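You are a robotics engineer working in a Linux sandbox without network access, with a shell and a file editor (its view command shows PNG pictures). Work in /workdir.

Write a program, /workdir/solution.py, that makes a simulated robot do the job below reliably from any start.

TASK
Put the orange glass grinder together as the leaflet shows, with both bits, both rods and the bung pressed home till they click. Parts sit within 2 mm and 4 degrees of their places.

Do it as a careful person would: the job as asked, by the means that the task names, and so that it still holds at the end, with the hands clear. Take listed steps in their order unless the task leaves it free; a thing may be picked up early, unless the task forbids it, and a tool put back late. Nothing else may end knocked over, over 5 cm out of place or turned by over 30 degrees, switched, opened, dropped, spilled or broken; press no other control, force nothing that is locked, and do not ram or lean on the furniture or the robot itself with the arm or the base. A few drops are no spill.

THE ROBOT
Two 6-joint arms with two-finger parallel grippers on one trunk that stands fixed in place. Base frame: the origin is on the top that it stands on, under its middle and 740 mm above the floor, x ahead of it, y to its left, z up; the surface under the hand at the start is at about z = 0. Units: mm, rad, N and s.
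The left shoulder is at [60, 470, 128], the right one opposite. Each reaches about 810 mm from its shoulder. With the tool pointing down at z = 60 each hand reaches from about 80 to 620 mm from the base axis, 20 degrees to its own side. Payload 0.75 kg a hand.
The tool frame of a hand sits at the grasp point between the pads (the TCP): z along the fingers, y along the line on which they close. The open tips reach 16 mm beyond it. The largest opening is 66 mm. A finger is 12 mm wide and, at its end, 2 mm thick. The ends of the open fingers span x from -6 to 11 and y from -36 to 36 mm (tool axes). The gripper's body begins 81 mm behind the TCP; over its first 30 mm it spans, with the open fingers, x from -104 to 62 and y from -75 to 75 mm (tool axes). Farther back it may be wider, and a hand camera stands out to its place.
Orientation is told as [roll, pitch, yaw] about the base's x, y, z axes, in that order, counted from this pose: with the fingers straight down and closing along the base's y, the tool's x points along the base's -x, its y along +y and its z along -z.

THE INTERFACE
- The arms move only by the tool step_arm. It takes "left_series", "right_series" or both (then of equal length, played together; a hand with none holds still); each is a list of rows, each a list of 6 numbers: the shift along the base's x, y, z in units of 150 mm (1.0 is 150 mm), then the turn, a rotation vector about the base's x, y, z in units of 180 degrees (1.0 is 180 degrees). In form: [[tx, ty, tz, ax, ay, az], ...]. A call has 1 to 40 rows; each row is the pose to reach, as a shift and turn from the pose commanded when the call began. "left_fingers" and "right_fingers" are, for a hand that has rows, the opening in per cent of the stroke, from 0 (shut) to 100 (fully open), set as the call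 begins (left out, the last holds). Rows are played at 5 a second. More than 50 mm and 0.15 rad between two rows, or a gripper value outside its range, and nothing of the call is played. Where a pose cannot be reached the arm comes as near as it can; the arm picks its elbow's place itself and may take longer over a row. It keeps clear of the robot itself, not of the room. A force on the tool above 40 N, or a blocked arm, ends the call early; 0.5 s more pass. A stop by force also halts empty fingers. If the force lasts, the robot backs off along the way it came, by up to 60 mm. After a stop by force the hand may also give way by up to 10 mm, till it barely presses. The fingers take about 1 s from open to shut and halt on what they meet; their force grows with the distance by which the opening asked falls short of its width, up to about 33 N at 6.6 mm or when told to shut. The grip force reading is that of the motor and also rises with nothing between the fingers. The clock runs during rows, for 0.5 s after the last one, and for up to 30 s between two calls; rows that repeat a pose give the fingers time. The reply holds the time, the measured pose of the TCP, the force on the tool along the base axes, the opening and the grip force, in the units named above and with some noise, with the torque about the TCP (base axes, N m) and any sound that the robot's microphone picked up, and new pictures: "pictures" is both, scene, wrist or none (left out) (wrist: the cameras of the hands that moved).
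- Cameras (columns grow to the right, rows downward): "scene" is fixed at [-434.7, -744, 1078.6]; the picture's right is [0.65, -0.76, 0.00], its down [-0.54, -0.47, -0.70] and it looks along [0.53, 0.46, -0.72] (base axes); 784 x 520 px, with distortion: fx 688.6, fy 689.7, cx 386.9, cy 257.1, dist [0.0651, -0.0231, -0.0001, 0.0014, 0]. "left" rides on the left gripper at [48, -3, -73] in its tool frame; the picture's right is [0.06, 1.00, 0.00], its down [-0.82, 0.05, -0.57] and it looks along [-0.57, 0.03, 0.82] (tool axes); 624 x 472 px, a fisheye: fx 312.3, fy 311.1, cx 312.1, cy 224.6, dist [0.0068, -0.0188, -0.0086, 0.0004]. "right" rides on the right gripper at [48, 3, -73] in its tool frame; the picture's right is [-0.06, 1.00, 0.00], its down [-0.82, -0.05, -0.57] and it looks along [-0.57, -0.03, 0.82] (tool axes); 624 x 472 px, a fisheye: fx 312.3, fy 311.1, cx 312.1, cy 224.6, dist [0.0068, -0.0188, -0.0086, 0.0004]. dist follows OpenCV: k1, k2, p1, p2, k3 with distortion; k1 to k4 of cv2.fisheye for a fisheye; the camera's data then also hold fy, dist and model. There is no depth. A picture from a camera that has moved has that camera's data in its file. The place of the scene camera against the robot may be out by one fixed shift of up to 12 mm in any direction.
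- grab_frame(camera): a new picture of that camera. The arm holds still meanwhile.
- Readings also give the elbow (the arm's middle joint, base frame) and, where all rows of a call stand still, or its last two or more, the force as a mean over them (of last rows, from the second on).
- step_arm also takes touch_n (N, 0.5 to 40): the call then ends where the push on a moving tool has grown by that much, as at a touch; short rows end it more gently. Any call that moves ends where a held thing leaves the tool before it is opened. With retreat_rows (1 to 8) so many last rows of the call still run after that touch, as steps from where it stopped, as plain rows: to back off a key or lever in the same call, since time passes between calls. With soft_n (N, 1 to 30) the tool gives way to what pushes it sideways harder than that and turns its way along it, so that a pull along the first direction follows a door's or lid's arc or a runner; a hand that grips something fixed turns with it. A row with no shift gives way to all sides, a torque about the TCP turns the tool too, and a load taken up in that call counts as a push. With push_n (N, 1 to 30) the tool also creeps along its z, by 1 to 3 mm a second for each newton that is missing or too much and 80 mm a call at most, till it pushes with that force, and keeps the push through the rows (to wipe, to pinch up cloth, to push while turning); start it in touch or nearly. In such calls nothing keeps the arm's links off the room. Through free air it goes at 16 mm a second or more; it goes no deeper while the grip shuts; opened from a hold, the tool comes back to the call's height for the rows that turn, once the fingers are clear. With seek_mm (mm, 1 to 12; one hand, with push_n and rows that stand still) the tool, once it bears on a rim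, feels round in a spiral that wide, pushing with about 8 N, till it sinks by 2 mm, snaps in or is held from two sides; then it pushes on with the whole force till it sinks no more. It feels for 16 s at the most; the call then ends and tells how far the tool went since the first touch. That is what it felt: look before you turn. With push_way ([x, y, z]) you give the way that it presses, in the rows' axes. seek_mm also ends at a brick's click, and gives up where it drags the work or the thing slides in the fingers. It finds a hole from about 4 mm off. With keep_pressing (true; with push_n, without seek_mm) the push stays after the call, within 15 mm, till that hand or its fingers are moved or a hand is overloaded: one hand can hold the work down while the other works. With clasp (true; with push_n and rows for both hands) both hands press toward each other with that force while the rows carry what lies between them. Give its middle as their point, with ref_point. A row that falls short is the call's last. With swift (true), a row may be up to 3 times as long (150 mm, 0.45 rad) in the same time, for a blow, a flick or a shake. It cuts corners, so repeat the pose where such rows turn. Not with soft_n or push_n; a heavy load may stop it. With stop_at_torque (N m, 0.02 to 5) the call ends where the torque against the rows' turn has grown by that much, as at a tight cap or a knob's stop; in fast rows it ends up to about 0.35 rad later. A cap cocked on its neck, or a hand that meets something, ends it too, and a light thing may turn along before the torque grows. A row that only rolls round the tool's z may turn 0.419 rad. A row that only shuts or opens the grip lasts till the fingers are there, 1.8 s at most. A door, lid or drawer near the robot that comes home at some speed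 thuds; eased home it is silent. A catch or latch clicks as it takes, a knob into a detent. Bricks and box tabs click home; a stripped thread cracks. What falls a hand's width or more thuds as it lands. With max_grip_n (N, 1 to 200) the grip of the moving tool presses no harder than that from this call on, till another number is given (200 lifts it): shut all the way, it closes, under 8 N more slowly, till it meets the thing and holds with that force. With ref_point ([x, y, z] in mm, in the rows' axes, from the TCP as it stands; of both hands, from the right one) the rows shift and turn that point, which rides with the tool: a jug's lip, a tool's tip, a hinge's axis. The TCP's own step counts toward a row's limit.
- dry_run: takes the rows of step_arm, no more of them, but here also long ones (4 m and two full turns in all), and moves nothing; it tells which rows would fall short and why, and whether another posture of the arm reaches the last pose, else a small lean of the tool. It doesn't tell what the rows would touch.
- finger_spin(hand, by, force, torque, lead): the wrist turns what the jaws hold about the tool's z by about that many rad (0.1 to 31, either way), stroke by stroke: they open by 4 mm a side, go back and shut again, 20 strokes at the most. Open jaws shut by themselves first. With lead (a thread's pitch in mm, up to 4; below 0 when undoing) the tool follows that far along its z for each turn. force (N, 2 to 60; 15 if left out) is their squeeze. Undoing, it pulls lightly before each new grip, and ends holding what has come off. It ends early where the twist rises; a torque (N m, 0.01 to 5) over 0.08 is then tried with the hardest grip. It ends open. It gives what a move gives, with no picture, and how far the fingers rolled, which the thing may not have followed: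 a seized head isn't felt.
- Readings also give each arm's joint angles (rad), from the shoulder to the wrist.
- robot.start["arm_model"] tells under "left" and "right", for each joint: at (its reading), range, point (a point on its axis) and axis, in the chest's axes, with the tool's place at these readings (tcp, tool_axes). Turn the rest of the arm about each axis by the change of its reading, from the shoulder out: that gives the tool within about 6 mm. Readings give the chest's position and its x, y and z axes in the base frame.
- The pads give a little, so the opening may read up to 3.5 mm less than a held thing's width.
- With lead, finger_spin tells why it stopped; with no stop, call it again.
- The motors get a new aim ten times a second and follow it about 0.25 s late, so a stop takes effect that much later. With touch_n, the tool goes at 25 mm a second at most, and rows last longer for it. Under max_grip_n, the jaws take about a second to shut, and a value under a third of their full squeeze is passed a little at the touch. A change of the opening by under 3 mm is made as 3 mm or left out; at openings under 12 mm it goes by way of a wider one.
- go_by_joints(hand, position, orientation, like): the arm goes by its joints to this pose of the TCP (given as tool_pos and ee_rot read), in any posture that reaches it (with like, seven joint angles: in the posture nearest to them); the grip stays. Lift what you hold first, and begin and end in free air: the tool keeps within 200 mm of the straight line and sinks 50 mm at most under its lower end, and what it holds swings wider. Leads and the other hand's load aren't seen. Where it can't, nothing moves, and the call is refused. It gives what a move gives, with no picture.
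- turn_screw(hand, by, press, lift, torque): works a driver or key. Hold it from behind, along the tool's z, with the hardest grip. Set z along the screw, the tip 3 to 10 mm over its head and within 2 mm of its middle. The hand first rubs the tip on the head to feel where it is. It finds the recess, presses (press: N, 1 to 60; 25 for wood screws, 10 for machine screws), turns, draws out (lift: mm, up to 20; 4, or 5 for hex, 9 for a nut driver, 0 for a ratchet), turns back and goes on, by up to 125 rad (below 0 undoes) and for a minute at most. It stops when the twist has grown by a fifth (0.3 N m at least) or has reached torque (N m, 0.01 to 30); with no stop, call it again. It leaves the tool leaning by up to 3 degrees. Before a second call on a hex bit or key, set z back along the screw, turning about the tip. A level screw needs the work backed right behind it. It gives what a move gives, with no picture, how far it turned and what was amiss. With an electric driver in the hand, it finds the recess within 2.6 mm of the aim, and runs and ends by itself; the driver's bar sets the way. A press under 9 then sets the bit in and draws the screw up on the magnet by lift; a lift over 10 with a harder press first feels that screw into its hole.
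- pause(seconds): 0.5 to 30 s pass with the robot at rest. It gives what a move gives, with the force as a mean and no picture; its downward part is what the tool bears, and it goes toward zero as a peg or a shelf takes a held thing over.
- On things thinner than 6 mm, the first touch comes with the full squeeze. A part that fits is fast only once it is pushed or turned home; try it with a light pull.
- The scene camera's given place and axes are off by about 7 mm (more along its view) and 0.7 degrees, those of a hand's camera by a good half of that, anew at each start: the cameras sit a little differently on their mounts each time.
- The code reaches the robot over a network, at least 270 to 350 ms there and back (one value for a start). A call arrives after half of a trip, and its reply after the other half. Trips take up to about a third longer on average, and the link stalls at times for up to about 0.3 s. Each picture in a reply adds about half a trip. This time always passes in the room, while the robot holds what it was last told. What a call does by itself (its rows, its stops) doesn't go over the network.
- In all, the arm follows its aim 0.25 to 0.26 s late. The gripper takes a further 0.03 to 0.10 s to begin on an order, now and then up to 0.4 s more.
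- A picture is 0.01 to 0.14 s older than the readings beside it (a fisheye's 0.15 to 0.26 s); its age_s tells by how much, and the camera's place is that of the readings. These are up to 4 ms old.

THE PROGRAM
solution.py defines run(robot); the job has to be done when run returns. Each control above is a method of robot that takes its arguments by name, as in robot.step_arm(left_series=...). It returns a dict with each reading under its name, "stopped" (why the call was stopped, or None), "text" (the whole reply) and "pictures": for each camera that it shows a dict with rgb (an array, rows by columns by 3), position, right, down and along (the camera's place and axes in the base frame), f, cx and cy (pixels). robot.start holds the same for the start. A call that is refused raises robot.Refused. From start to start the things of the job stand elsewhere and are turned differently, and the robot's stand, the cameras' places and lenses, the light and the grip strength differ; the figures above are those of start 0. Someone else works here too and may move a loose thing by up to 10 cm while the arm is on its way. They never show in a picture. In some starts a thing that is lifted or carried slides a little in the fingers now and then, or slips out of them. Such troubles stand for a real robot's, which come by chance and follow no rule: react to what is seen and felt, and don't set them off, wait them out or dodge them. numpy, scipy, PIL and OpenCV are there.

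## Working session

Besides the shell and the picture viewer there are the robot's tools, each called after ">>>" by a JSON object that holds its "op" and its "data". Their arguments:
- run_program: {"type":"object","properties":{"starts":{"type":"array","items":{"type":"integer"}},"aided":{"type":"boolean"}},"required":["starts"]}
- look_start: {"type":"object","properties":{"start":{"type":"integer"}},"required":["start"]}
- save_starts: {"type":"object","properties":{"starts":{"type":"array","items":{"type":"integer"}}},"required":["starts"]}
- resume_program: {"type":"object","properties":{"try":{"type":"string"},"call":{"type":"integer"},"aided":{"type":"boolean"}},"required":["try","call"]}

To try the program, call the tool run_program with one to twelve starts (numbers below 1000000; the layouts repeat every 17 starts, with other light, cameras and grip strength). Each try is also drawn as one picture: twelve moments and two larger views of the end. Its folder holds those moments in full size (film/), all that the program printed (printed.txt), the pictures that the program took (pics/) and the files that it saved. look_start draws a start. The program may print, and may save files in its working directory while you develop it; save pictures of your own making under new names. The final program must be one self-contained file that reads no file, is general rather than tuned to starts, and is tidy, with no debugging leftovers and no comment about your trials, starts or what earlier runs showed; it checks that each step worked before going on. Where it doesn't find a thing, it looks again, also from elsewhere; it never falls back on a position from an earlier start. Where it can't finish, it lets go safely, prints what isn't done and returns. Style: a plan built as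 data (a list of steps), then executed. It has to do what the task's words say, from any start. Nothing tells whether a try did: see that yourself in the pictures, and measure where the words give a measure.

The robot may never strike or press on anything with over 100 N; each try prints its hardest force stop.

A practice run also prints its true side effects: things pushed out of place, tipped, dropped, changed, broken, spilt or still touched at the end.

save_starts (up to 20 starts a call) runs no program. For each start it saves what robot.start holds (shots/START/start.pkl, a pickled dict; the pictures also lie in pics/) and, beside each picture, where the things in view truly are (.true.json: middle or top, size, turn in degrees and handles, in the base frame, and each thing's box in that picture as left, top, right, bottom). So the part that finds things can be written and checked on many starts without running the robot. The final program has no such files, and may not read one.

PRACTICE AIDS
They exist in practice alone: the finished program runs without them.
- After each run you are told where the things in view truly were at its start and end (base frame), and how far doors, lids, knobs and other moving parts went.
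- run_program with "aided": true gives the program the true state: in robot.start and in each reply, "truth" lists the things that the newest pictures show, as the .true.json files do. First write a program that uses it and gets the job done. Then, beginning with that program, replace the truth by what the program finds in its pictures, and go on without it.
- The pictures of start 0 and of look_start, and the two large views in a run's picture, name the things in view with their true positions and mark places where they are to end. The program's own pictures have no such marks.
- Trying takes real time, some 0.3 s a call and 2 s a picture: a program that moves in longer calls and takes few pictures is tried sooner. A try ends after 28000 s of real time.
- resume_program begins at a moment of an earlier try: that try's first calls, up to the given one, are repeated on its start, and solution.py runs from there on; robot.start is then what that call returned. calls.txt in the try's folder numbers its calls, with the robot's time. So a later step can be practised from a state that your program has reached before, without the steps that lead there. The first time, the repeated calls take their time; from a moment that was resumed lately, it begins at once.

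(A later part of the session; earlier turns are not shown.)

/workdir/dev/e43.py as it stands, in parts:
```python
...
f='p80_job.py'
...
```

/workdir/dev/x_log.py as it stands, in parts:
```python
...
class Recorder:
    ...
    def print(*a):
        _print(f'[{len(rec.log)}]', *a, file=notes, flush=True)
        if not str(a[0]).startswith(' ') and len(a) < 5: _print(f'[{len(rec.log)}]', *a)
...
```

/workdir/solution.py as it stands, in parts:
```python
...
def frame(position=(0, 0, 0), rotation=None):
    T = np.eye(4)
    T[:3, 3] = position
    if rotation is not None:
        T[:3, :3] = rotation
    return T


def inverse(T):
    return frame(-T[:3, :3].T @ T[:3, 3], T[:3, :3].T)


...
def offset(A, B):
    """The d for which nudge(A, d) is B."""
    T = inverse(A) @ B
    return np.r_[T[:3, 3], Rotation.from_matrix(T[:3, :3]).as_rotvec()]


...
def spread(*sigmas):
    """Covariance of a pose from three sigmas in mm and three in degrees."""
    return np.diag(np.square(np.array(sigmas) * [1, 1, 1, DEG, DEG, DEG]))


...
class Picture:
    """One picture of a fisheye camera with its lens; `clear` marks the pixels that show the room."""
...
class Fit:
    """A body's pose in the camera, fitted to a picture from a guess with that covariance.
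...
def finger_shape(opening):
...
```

```bash
cd /workdir/runs/048_start320; ls pics | head -60 | tr '\n' ' '; cat pics/$(ls pics | grep left | grep json | head -1); cd /workdir/dev; cat p30_hand.py; cat p50_belief.py
```

```text
000_left.json 000_left.png 000_right.json 000_right.png 000_scene.json 000_scene.png 008_left.json 008_left.png 011_right.json 011_right.png 014_left.json 014_left.png 018_right.json 018_right.png 023_left.json 023_left.png 026_right.json 026_right.png 029_left.json 029_left.png 035_left.json 035_left.png 038_left.json 038_left.png 041_left.json 041_left.png 043_left.json 043_left.png 046_left.json 046_left.png 054_left.json 054_left.png 063_left.json 063_left.png 065_left.json 065_left.png 068_left.json 068_left.png 070_left.json 070_left.png 078_left.json 078_left.png 088_left.json 088_left.png 090_left.json 090_left.png 092_left.json 092_left.png 095_left.json 095_left.png 102_left.json 102_left.png 119_left.json 119_left.png 122_left.json 122_left.png 124_left.json 124_left.png 126_left.json 126_left.png {"position": [303.4, 226.6, 323.0], "right": [-0.0578, 0.9983, 0.0084], "down": [0.822, 0.0429, 0.5679], "along": [0.5665, 0.0398, -0.8231], "f": 312.3, "cx": 312.1, "cy": 224.6, "fy": 311.1, "dist": [0.0068, -0.0188, -0.0086, 0.0004], "model": "fisheye", "age_s": 0.191}

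# ------------------------------------------------------------------ the hand as its camera sees it

PAD = frame((2.5, 0, 11))  # the spot between the pads that takes hold of a thing, in the tool
# Corners of a finger in tool axes, y counted from the pad: tip (two), back, far edge, knuckle, root.
TIP_NEAR, TIP_FAR, BACK, FAR = (8.04, 0.24, 17.05), (-2.0, -0.2, 15.86), (15.86, 20.33, -25), (-25.55, 6.46, -48)
KNUCKLE = [(17.5, 26, -35), (28, 24, -48), (25.5, 27, -55), (17, 30, -73), (10, 30, -90), (-35, 6, -85), (-29, 7, -56)]


def finger_points(corners, side, opening):
    return (np.array(corners, float) + [0, opening / 2, 0]) * [1, side, 1]


def finger_shape(opening):
    shape = Shape(1.0)
    for side in (1, -1):
        for a, b, start, end, n, inward in ((TIP_NEAR, TIP_FAR, 0.2, 0.8, 5, side * EY),
                                            (TIP_NEAR, BACK, 0.08, 0.8, 30, -EX),
                                            (TIP_FAR, FAR, 0.04, 0.85, 40, side * EY)):
            a, b = finger_points([a, b], side, opening)
            shape.edge(a + np.outer(np.linspace(start, end, n), b - a), unit(b - a), 1.0, inward)
    return shape


def camera_mount(pictures, side, opening):
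    """Where the camera truly sits on the tool, from where its pictures show the fingers."""
    axes = [[0.06 * side, -0.8167, -0.574], [0.9982, 0.049 * side, 0.0344 * side], [0, -0.575, 0.8181]]
    drawn = frame((47.6, -3 * side, -73.1), Rotation.from_matrix(axes).as_matrix())
    fits = [Fit(picture, finger_shape(opening), inverse(drawn), spread(3, 3, 5, 0.25, 0.25, 0.25), seed=seed)
            for picture in pictures for seed in range(3)]
    return inverse(max(fits, key=lambda fit: fit.score).pose)


def mask_fingers(picture, mount, opening):
    """Takes the fingers and the gripper's body out of the picture's clear area."""
    covered = np.zeros_like(picture.clear)
    for side in (1, -1):
        corners = finger_points([FAR, TIP_FAR, TIP_NEAR, BACK] + KNUCKLE + [FAR], side, opening)
        path = np.concatenate([np.linspace(a, b, 8) for a, b in zip(corners, corners[1:])])
        cv2.fillPoly(covered, [np.rint(picture.project(apply(inverse(mount), path))).astype(np.int32)], 1)
    covered[425:] = 1
    picture.clear[cv2.dilate(covered, cv2.getStructuringElement(cv2.MORPH_ELLIPSE, (7, 7))) > 0] = 0


# ------------------------------------------------------------------ where things are

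class Belief:
    """A tree of frames with one joint covariance (a Kalman filter): arms, cameras and things.

    An arm's true tool is its foot, then its joints with their fixed errors, then a small bend
    that changes with posture.
    """

    BEND, PLAY = spread(0.8, 0.8, 0.8, 0.2, 0.2, 0.2), spread(0.55, 0.55, 0.15, 0.1, 0.1, 0.5)
    JOINT_ERRORS = np.diag(np.square(np.array([1.2, 0.7, 0.7, 3, 1.8, 2]) * DEG))

    def __init__(self, arms):
        self.pose, self.parent, self.slot, self.P = {}, {}, {}, np.zeros((0, 0))
        self.errors, self.joints, self.seated, self.scores = {}, {}, {}, {}
        for arm in arms:
            self.errors[arm.name + " joints"], self.joints[arm.name + " joints"] = np.zeros(6), arm.joints
            self.place(arm.name + " foot", arm.shoulder, None, spread(2, 2, 2, 0.4, 0.4, 0.4))
            self.place(arm.name + " joints", np.eye(4), arm.name + " foot", self.JOINT_ERRORS)
            self.place(arm.name, np.eye(4), arm.name + " joints", self.BEND)

    def place(self, name, pose, parent, covariance):
        """Puts a frame at a pose on its parent and forgets what was known of it."""
        if name not in self.slot:
            self.slot[name] = slice(len(self.P), len(self.P) + 6)
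            self.P = np.pad(self.P, (0, 6))
        s = self.slot[name]
        self.pose[name], self.parent[name] = pose, parent
        self.P[s], self.P[:, s] = 0, 0
        self.P[s, s] = covariance

    def seat(self, name, pose, parent):
        self.seated[name] = pose, parent
        self.shake()

    def shake(self):
        """Seated parts may have shifted, but only within the play of their seats."""
        for name, seat in self.seated.items():
            self.place(name, *seat, self.PLAY)

    def things(self):
        return [name for name in KINDS if name in self.pose]

    def riders(self, name):
        """The things that stand on this one, or on those."""
        direct = [rider for rider in self.things() if self.parent[rider] == name]
        return direct + [rider for under in direct for rider in self.riders(under)]

    def tops(self, points, but):
        """The heights of whatever lies under these points."""
        eye = np.r_[np.mean(points, 0)[:2], 1e4]
        rays = unit(points - eye)
        bodies = [(KINDS[name].shape, frame(-eye) @ self.where(name)) for name in self.things() if name not in but]
        depth = cast_all(bodies, rays)[0]
        return np.maximum(eye[2] + depth * rays[:, 2], 0)

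    def loosen(self, name, covariance, axes=None):
        """Allows for an unseen move; the covariance is in the axes of that pose in the frame."""
        A = np.eye(6) if axes is None else riding(inverse(axes))
        self.P[self.slot[name], self.slot[name]] += A @ covariance @ A.T

    def track(self, arm):
        """Takes over the arm's joint readings."""
        key, s = arm.name + " joints", self.slot[arm.name]
        keep = np.exp(-np.linalg.norm(arm.joints - self.joints[key]) / 1.5)
        self.joints[key] = arm.joints
        self.pose[arm.name] = nudge(np.eye(4), keep * offset(np.eye(4), self.pose[arm.name]))
        self.P[s] *= keep
        self.P[:, s] *= keep
        self.P[s, s] += (1.01 - keep ** 2) * self.BEND

    def chain(self, name):
        if name is None:
            return np.eye(4), np.zeros((6, len(self.P)))
        T, J = self.chain(self.parent[name])
        step, own = self.pose[name], np.eye(6)
        if name in self.errors:
            q = self.joints[name] + self.errors[name]
            step, own = forward(q), jacobian(q)
        J = riding(step) @ J
        J[:, self.slot[name]] += own
        return T @ step, J

    def relation(self, name, seen_from):
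        (A, JA), (B, JB) = self.chain(seen_from), self.chain(name)
        T = inverse(A) @ B
        return T, JB - riding(T) @ JA

    def where(self, name, seen_from=None):
        return self.relation(name, seen_from)[0]

    def doubt(self, name, seen_from=None):
        H = self.relation(name, seen_from)[1]
        return H @ self.P @ H.T

    def hang(self, name, parent):
        """From now on the frame rides on another parent."""
        T, H = self.relation(name, parent)
        F = np.eye(len(self.P))
        F[self.slot[name]] = H
        self.pose[name], self.parent[name], self.scores[name], self.P = T, parent, 0, F @ self.P @ F.T

    def observe(self, name, seen_from, pose, info, pull=np.zeros(6), blur=np.zeros((6, 6))):
        """Takes in a measured pose with its normal equations; blur is an error that they leave out."""
        done = np.zeros(len(self.P))
        for _ in range(2):
            T, H = self.relation(name, seen_from)
            gain = self.P @ H.T @ np.linalg.inv(np.eye(6) + info @ (H @ self.P @ H.T + blur))
            change = gain @ (info @ (offset(T, pose) + H @ done) + pull) - done
            done += change
            for key, s in self.slot.items():
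                if key in self.errors:
                    self.errors[key] = self.errors[key] + change[s]
                else:
                    self.pose[key] = nudge(self.pose[key], change[s])
        self.P -= gain @ info @ H @ self.P
        self.P = (self.P + self.P.T) / 2

    def surprise(self, name, seen_from, pose, info, pull, blur):
        """Chi-square of such a measurement against what is believed."""
        T, H = self.relation(name, seen_from)
        noise = np.linalg.inv(info + np.linalg.inv(spread(50, 50, 50, 60, 60, 60)))
        miss = offset(T, pose) + noise @ pull
        return float(miss @ np.linalg.solve(H @ self.P @ H.T + blur + noise, miss))

    def joints_for(self, hand, tools):
        """The joint readings that put the true tool at these poses."""
        unbent = inverse(self.pose[hand + " foot"]) @ tools @ inverse(self.pose[hand])
        return backward(unbent) - self.errors[hand + " joints"]

    def links_at(self, hand, q):
        """The true elbow, wrist and tool for joint readings."""
        foot = self.pose[hand + " foot"]
        elbow, wrist, T = links(q + self.errors[hand + " joints"])
        return apply(foot, elbow), apply(foot, wrist), foot @ T @ self.pose[hand]
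```

```bash
cd /workdir/dev; cat p70_rig.py; cat x_log.py
```

```text
# ------------------------------------------------------------------ moving and looking

PARKED = over(0, 230, 320)
# Postures from which the table is looked over: waist (degrees inward), reach, lean (degrees).
LOOKOUTS = [(40, 200, 0), (55, 400, 0), (95, 200, 0), (10, 400, 0), (35, 350, 20), (-15, 200, 0), (75, 330, 0)]


class Trouble(Exception):
    """Something went otherwise than meant."""


def raised(T, height):
    return frame(EZ * height) @ T


def steering(T, goal):
    """A small shift (x, y, turn about z) that takes a frame most of the way to a pose near it."""
    error = (np.kron(np.eye(2), T[:3, :3]) @ offset(T, goal))[[0, 1, 5]]
    return np.clip(0.75 * error, (-2, -2, -0.01), (2, 2, 0.01))


class Rig:
    """The arms and their cameras, with all that is believed about the table."""

    def __init__(self, robot):
        self.robot, self.arms = robot, {hand: Arm(robot, hand) for hand in HANDS}
        self.belief = Belief(self.arms.values())
        self.table, self.shunned = {hand: [] for hand in HANDS}, {hand: [] for hand in HANDS}
        self.grips, self.pictures, self.twists = {}, {}, itertools.cycle((0, 0.5, -0.5))
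        self.fast, self.done = set(), set()  # the parts that have clicked, and those that were seen to sit well
        for hand, arm in self.arms.items():
            mount = camera_mount([Picture(robot.start["pictures"][hand])], arm.side, arm.opening)
            self.belief.place(hand + " camera", mount, hand, spread(0.3, 0.3, 0.3, 0.2, 0.2, 0.2))

    def held(self, hand):
        return next((name for name in self.belief.things() if self.belief.parent[name] == hand), None)

    def holder(self, name):
        parent = self.belief.parent.get(name)
        return parent if parent in HANDS else None

    @staticmethod
    def nearer_hand(spot):
        return HANDS[int(spot[1] < 0)]

    def room(self, hand, but=(), extra=(), other=None):
        """What the hand has to keep clear of, with the other arm where it is or at other joint angles."""
        arm = self.arms[HANDS[hand == "left"]]
        elbow, wrist, T = self.belief.links_at(arm.name, arm.joints if other is None else other)
        balls = [(*p, 55) for p in np.linspace(elbow, wrist, 5)]
        balls += [(*apply(T, (-20, 0, -125)), 115), (*apply(T, (0, 0, -35)), 62)]
        things = [(KINDS[name].shape, self.belief.where(name)) for name in self.belief.things()
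                  if name not in but and name != self.held(hand)]
        return Room(self.belief, hand, things + list(extra), np.array(balls))

    def spheres(self, hand, opening=0):
        """The hand and what it holds, as spheres in the tool's axes."""
        spheres, name = hand_spheres(max(opening, self.arms[hand].opening)), self.held(hand)
        if name:
            body = body_spheres(KINDS[name].shape)
            spheres = np.vstack([spheres, np.c_[apply(self.belief.where(name, hand), body[:, :3]), body[:, 3]]])
        return spheres

    def update(self, hand):
        """Takes in the arm's readings, and what was heard of the thing that it holds."""
        arm = self.arms[hand]
        self.belief.track(arm)
        while arm.heard:
            sound = arm.heard.pop(0)
            if "pop" in sound:
                self.fast.discard(self.held(hand))
            if "snap" in sound or "click" in sound:
                self.fast.add(self.held(hand))

    def follow(self, hand, path, **options):
        """Moves along the path of joint angles."""
        self.arms[hand].regain_aim()
        stopped = self.arms[hand].follow(path, **options)
        self.update(hand)
        if stopped:
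            raise Trouble(stopped)

    def play(self, hand, steps, **options):
        """Plays small steps of the joints from the present aim."""
        arm = self.arms[hand]
        stopped = arm.send(arm.aim + steps, **options)
        self.update(hand)
        return stopped

    def hold(self, hand, rows, **options):
        return self.play(hand, np.zeros((rows, 6)), **options)

    def ease(self, hand):
        """Takes the strain off the joints, so that the hand neither presses nor springs away when it lets go."""
        self.arms[hand].lose_aim()
        self.arms[hand].regain_aim()
        self.update(hand)
        self.belief.loosen(hand, self.belief.BEND / 2)

    def go(self, hand, goal, opening=None):
        """Travels through free air to these joint angles."""
        if np.abs(goal - self.arms[hand].joints).max() > 0.04:
            path = self.room(hand).route(self.arms[hand].joints, goal, self.spheres(hand, opening or 0))
            if path is None:
                raise Trouble(f"the {hand} arm has no free way")
            self.follow(hand, paced(path, 30 if self.held(hand) else 42), opening=opening)
        elif opening is not None:
            self.hold(hand, 4, opening=opening)

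    def slide(self, hand, name, pose, pace=6.0):
        """Moves the hand, or what it holds, straight to a pose at so many mm a row."""
        start = self.belief.where(name)
        d = offset(start, pose)
        rows = int(max(np.linalg.norm(d[:3]), 100 * np.linalg.norm(d[3:])) / pace) + 1
        poses = np.array([nudge(start, share * d) for share in np.r_[np.arange(1, rows) / (rows - 0.6), 1]])
        path = self.belief.joints_for(hand, poses @ self.belief.where(hand, name))
        jumps = np.diff(np.vstack([self.arms[hand].joints, path]), axis=0)
        if np.any((path < LOW) | (path > HIGH)) or np.abs(jumps).max() > 0.4:
            raise Trouble(f"the {hand} arm can't go straight there")
        self.follow(hand, path)

    def lift(self, hand, height):
        self.slide(hand, hand, raised(self.belief.where(hand), height))

    def miss(self, name, pose):
        """How far the frame is from a pose: sideways and upward in mm, and turned in degrees."""
        T = self.belief.where(name)
        return np.linalg.norm((T - pose)[:2, 3]), (T - pose)[2, 3], np.linalg.norm(offset(T, pose)[3:]) / DEG

    def steps(self, hand, name, shifts, drop=0.0, push=0.0):
        """Turns of the aim that shift the frame by (x, y, turn about z), let it down by so many mm and make it press
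        straight down with so many N more. The shoulder and the elbow stick most, so they have no part in the shift."""
        b, fine = self.belief, [0, 3, 4, 5]
        rates = np.kron(np.eye(2), b.where(name)[:3, :3]) @ riding(b.where(name, hand)) @ jacobian(self.arms[hand].joints)
        weights = np.array([1, 1, 0.3, 30, 30, KINDS[name].size.max() / 2 if name in KINDS and KINDS[name].repeats else 10])
        steer = np.zeros((6, 6))
        steer[fine] = np.linalg.pinv(weights[:, None] * rates[:, fine], rcond=0.005) * weights
        return shifts @ steer[:, [0, 1, 5]].T + np.linalg.solve(rates, -drop * np.eye(6)[2]) - push * rates[2] / STIFFNESS

    def lower(self, hand, name, pose, within=None):
        """After a move downward: lets the hand, or what it holds, on down to a pose in small steps, steering
        it to within so many mm if that is asked. Tells whether it got there before something bore it."""
        lost = waits = 0
        while lost < np.select(self.arms[hand].force[2] > np.array([9, 3.5]), [0.5, 4.5], 9):
            sideways, height, _ = self.miss(name, pose)
            if height < 1 and (within is None or sideways < within or waits > 5):
                return True
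            drop = 0 if height < 1 else min(height, np.clip(height / 4, 2.5, 7))
            step = self.steps(hand, name, steering(self.belief.where(name), pose) * (within is not None), drop)
            stopped = self.play(hand, np.array([step, step]))
            if stopped:
                raise Trouble(stopped)
            lost, waits = max(0, lost + 0.7 * drop - (height - self.miss(name, pose)[1])), waits + (drop == 0)
        return False

    def close_in(self, hand, name, goal, top, last, look):
        """From the top height over a goal, comes down by sight till the hand, or what it holds, stands true at the last."""
        look()
        for start in ((top + last) / 2, last + 14, last + 14):
            for height in (start, last):
                fall = self.miss(name, raised(goal(), height))[1]
                self.slide(hand, name, raised(goal(), height))
                look()
            sideways, height, turned = self.miss(name, raised(goal(), last))
            print("   close", name, np.round((fall, sideways, height, turned), 2))  #D
            if fall > 4 and sideways < 3.5 and height > -5 and turned < 1.5:
                break

    def view(self, hand):
        """A new picture, with its colours set right by those of the table."""
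        data = self.robot.grab_frame(camera=hand)["pictures"][hand]
        if len(self.table[hand]) < 4:
            rgb = np.asarray(data["rgb"], float).reshape(-1, 3)[::7]
            self.table[hand].append(rgb[(rgb[:, 1] > 1.2 * rgb[:, 0] + 3) & (rgb[:, 2] > 1.15 * rgb[:, 0])])
        picture = Picture(data, COLOURS["table"][:3] / np.median(np.vstack(self.table[hand]), 0))
        opening = self.grips[hand].width if self.held(hand) else self.arms[hand].opening
        mask_fingers(picture, self.belief.pose[hand + " camera"], opening)
        self.pictures[hand] = picture
        return View(self.belief, hand, picture)

    def look(self, hand, wanted=()):
        """Takes a picture and learns from the wanted things and from the large ones near by."""
        view = self.view(hand)
        marks = [name for name in ("base", "grid", "pan", "stand") if name in self.belief.things() and name not in wanted]
        view.seen = [name for name in marks + list(wanted) if view.follow(name, 0.01 if name in wanted else 0.3)]
        return view

    def survey(self, wanted):
        """Looks over the table from ever more places till the wanted things are found anew, and then closely
        at the spots that might be them. Tells what is still missing."""
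        missing, hints, twist = [name for name in KINDS if name in wanted], [], next(self.twists) * np.eye(6)[5]

        def scan(hand, q):
            self.go(hand, q, None if self.held(hand) else 66)
            view = self.look(hand)
            missing[:] = [name for name in missing if not view.find(name)]
            return view.hints

        self.park()
        for (waist, reach, lean), (hand, arm) in itertools.product(LOOKOUTS, self.arms.items()):
            if missing:
                hints += scan(hand, over(-arm.side * waist, reach, 320, lean) + twist)
                if reach > 250:
                    self.go(hand, PARKED)
        visited = []
        for _, name, spot in sorted(hints, key=lambda hint: -hint[0]):
            if name in missing and len(visited) < 6 and all(np.linalg.norm(spot - other) > 50 for other in visited):
                hand = self.nearer_hand(spot)
                self.park(but=hand)
                q = self.viewpoint(hand, name, 170, PARKED, [], spot)
                if q is not None:
                    visited.append(spot)
                    scan(hand, q)
        self.park()
        return missing

    def park(self, but=None):
        for hand in HANDS:
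            if hand != but:
                self.go(hand, PARKED)

    def viewpoint(self, hand, name, distance, near, used, spot=None):
        """Joint angles with a free view of the thing, or of a spot where it might be; near some, unlike those used."""
        b, room = self.belief, self.room(hand)
        spot, mount = apply(b.where(name), KINDS[name].middle) if spot is None else spot, b.pose[hand + " camera"]
        aimed = inverse(frame(apply(mount, (distance + 0.6 * KINDS[name].size.max()) * np.array([0, -0.27, 0.96]))))
        tools = np.array([frame(spot, turn(EZ * heading * DEG) @ turn(-EY * lean * DEG) @ DOWN) @ aimed
                          for heading, lean in itertools.product(range(0, 360, 15), (0, 15, 30, 45))])
        q, eyes = b.joints_for(hand, tools), (tools @ mount)[:, :3, 3]
        cost = strain(q) + 0.3 * np.abs(q - near).sum(1) + np.abs(tools[:, 2, 2] + 0.96)
        cost += np.where(room.clearance(q, self.spheres(hand, 66)) > 25, 0, np.inf)
        between = eyes[:, None] + np.linspace(0, 0.9, 16)[:, None] * (spot - eyes)[:, None]
        cost += 0.5 * np.maximum(0, 8 - self.room(hand, [name] + b.riders(name)).gaps(between, 0).min(1))
        for other in used:
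            cost += 3 * np.exp(-np.sum((q - other) ** 2, 1))
        return q[cost.argmin()] if np.isfinite(cost.min()) else None

    def vantage(self, hand, name, tool):
        """Joint angles that put the tool as near that pose as gives a fair view of the thing past what the hand holds."""
        b, held, rated = self.belief, self.held(hand), []
        shifts = np.array(list(itertools.product(range(-120, 121, 30), range(-120, 121, 30), (0, 40))))
        tools = np.array([frame(shift) @ tool for shift in shifts])
        q = b.joints_for(hand, tools)
        costs = np.linalg.norm(shifts, axis=1) / 200 + 0.2 * strain(q)
        costs += np.where(self.room(hand).clearance(q, self.spheres(hand)) > np.where(shifts.any(1), 15, -np.inf), 0, np.inf)
        for i in np.argsort(costs):
            if rated and costs[i] >= min(rated)[0]:
                break
            back = inverse(tools[i] @ b.pose[hand + " camera"])
            load = [(KINDS[held].shape, b.where(held, hand + " camera"))]
            share = Patch(self.pictures[hand], KINDS[name].shape, back @ b.where(name), load).rate()[2]
            rated.append((costs[i] + 3 * max(0, 0.4 - share), i))
        return q[min(rated)[1]]

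    def locate(self, hand, name, near=None):
        """Takes a close look at the thing from near these joint angles; if it has gone, looks for it from elsewhere."""
        self.park(but=hand)
        b, used, near = self.belief, [], self.arms[hand].joints if near is None else near
        for attempt, distance in enumerate((150, 190, 280, 170, 230)):
            under = next((thing for thing in ("base", "stand") if name in b.riders(thing)), None)
            if attempt == 3 and self.survey([under if under == "stand" else name]):
                raise Trouble(f"can't find the {name}")
            q = self.viewpoint(hand, name, distance, near, used + self.shunned[hand])
            if q is None:
                continue
            used.append(q)
            self.go(hand, q, None if self.held(hand) else 66)
            before, view = b.where(name), self.look(hand, [name] if under else [])
            found = name in view.seen if under else view.find(name) or name in view.seen
            if found or under and (view.find(under) and view.follow(name, 0.01) or view.find(name)):
                if distance < 200 and np.linalg.norm((b.where(name) - before)[:3, 3]) < 40:
                    return
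                used = []
        if used:
            raise Trouble(f"can't get a close look at the {name}")

import pickle, time, traceback, os
_run = run
class Recorder:
    def __init__(s, robot):
        s.robot, s.Refused, s.start, s.log = robot, robot.Refused, robot.start, []
    def pack(s, r):
        r = dict(r); r['pictures'] = {k: {**d, 'rgb': cv2.imencode('.png', d['rgb'])[1]} for k, d in (r.get('pictures') or {}).items()}
        return r
    def __getattr__(s, name):
        def call(**k):
            r = getattr(s.robot, name)(**k); s.log.append((name, k, s.pack(r))); return r
        return call
_print = print
_views = []
_learn, _view, _sight = View.learn, Rig.view, View.sight
def learn(s, name, sight, limit=60):
    ok = _learn(s, name, sight, limit)
    px = s.picture.project(apply(sight.fit.pose, sight.fit.outline.points)) if sight.fit and hasattr(sight.fit, 'each') else None
    s.notes.append(dict(name=name, ok=ok, score=sight.score, agreement=sight.agreement, share=sight.share, support=sight.support, surprise=getattr(sight, 'surprise', -1), px=px,
        merit=None if px is None else sight.fit.each, pose=sight.fit.pose if sight.fit else None, info=sight.fit.info if sight.fit else None,
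        where={n: s.belief.where(n) for n in s.belief.things() + [s.hand, s.camera]}, doubt=s.belief.doubt(name, s.hand)))
    return ok
def view(s, hand):
    v = _view(s, hand); v.notes = []; _views.append(dict(call=len(s.robot.log), hand=hand, notes=v.notes, held=s.held(hand))); return v
View.learn, Rig.view = learn, view
def run(robot):
    global print
    rec = Recorder(robot)
    notes = open('notes.txt', 'w')
    def print(*a):
        _print(f'[{len(rec.log)}]', *a, file=notes, flush=True)
        if not str(a[0]).startswith(' ') and len(a) < 5: _print(f'[{len(rec.log)}]', *a)
    try: _run(rec)
    except Exception: _print(traceback.format_exc())
    pickle.dump(dict(start=rec.pack(robot.start), log=rec.log, views=_views), open('log.pkl', 'wb'))
```

```bash
cd /workdir/dev; export OMP_NUM_THREADS=1; cat > t_mount.py <<'E'
import sys, json, glob, importlib.util, numpy as np, cv2
spec=importlib.util.spec_from_file_location('S','/workdir/solution.py'); S=importlib.util.module_from_spec(spec); spec.loader.exec_module(S)
def load(p):
    d=json.load(open(p+'.json')); d['rgb']=cv2.imread(p+'.png')[:,:,::-1].copy(); return d
if __name__=='__main__':
  for run in sys.argv[1:]:
    for r in sorted(glob.glob(f'/workdir/runs/{run}')):
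      for hand,side in (('left',1),('right',-1)):
        pic=S.Picture(load(f'{r}/pics/000_{hand}'))
        axes = [[0.06 * side, -0.8167, -0.574], [0.9982, 0.049 * side, 0.0344 * side], [0, -0.575, 0.8181]]
        drawn = S.frame((47.6, -3 * side, -73.1), S.Rotation.from_matrix(axes).as_matrix())
        fits=[S.Fit(pic,S.finger_shape(66.1),S.inverse(drawn),S.spread(3,3,5,.25,.25,.25),seed=s) for s in range(3)]
        best=max(fits,key=lambda f:f.score); M=S.inverse(best.pose)
        print(r[-12:],hand,np.round([f.score for f in fits],2),np.round(M[:3,3]-drawn[:3,3],1),np.round(S.offset(drawn,M)[3:]/S.DEG,2))
E
python t_mount.py '048_*'
python - <<'E'
import cv2,numpy as np
p='/workdir/runs/048_start320/pics/'
ims=[cv2.imread(p+n+'_left.png') for n in ('000','046','054','078')]
cv2.imwrite('/tmp/a.png',np.vstack([np.hstack(ims[:2]),np.hstack(ims[2:])]))
E
```

```text
048_start312 left [0.97 0.97 0.97] [-1.2 -1.2  6.5] [0.11 0.29 0.15]
048_start312 right [0.93 0.93 0.93] [-2.8 -1.3  3.2] [-0.13  0.06 -0.03]
048_start313 left [0.92 0.92 0.92] [ 7.2 -1.  -6.8] [-0.15  0.34 -0.15]
048_start313 right [0.91 0.91 0.91] [-0.3 -0.9 -1.3] [-0.1  -0.29  0.27]
048_start314 left [0.92 0.92 0.92] [-1.1  0.7  2.8] [-0.09  0.29 -0.11]
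048_start314 right [0.93 0.93 0.93] [ 3.1  2.9 -2.1] [-0.18 -0.23  0.16]
048_start315 left [0.94 0.94 0.94] [-4.9  0.9 -1.2] [-0.33  0.15  0.45]
048_start315 right [0.93 0.93 0.93] [ 0.6 -2.2 -4.5] [ 0.23  0.19 -0.25]
048_start316 left [0.94 0.94 0.94] [-0.7  0.7  6.9] [-0.24  0.33  0.39]
048_start316 right [0.96 0.96 0.96] [-0.2  1.5 -0.9] [ 0.45 -0.14  0.27]
048_start317 left [0.96 0.96 0.96] [-5.   0.3  2. ] [0.12 0.12 0.01]
048_start317 right [0.93 0.93 0.93] [ 5.   4.2 -1.7] [-0.08  0.   -0.1 ]
048_start318 left [0.96 0.96 0.96] [ 8.6  2.8 -1.9] [-0.51  0.38 -0.24]
048_start318 right [0.94 0.94 0.94] [-7.2 -4.2  4. ] [-0.11 -0.22 -0.12]
048_start319 left [0.97 0.97 0.97] [-3.8  0.6  0. ] [-0.11  0.07 -0.4 ]
048_start319 right [0.95 0.95 0.95] [2.5 1.8 1.3] [ 0.28 -0.33  0.27]
048_start320 left [0.16 0.16 0.2 ] [-11.8   0.7  17.3] [-0.18 -0.01 -0.03]
048_start320 right [0.92 0.92 0.92] [-3.1  1.9 -3.4] [ 0.22 -0.01  0.14]
048_start321 left [0.94 0.94 0.94] [ 2.6  1.8 -3.1] [-0.11  0.3   0.17]
048_start321 right [0.95 0.95 0.95] [-4.3  3.7 -0.4] [-0.06 -0.49  0.18]
048_start322 left [0.95 0.95 0.95] [ 1.8  1.6 -9.5] [ 0.03  0.29 -0.25]
048_start322 right [0.89 0.89 0.89] [-8.4  1.4  5.9] [-0.05  0.04 -0.3 ]
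048_start323 left [0.91 0.91 0.91] [ 0.1 -0.8  1.7] [-0.09  0.34  0.36]
048_start323 right [0.9 0.9 0.9] [ 4.8  2.7 -2.6] [-0.19 -0.34  0.22]
```

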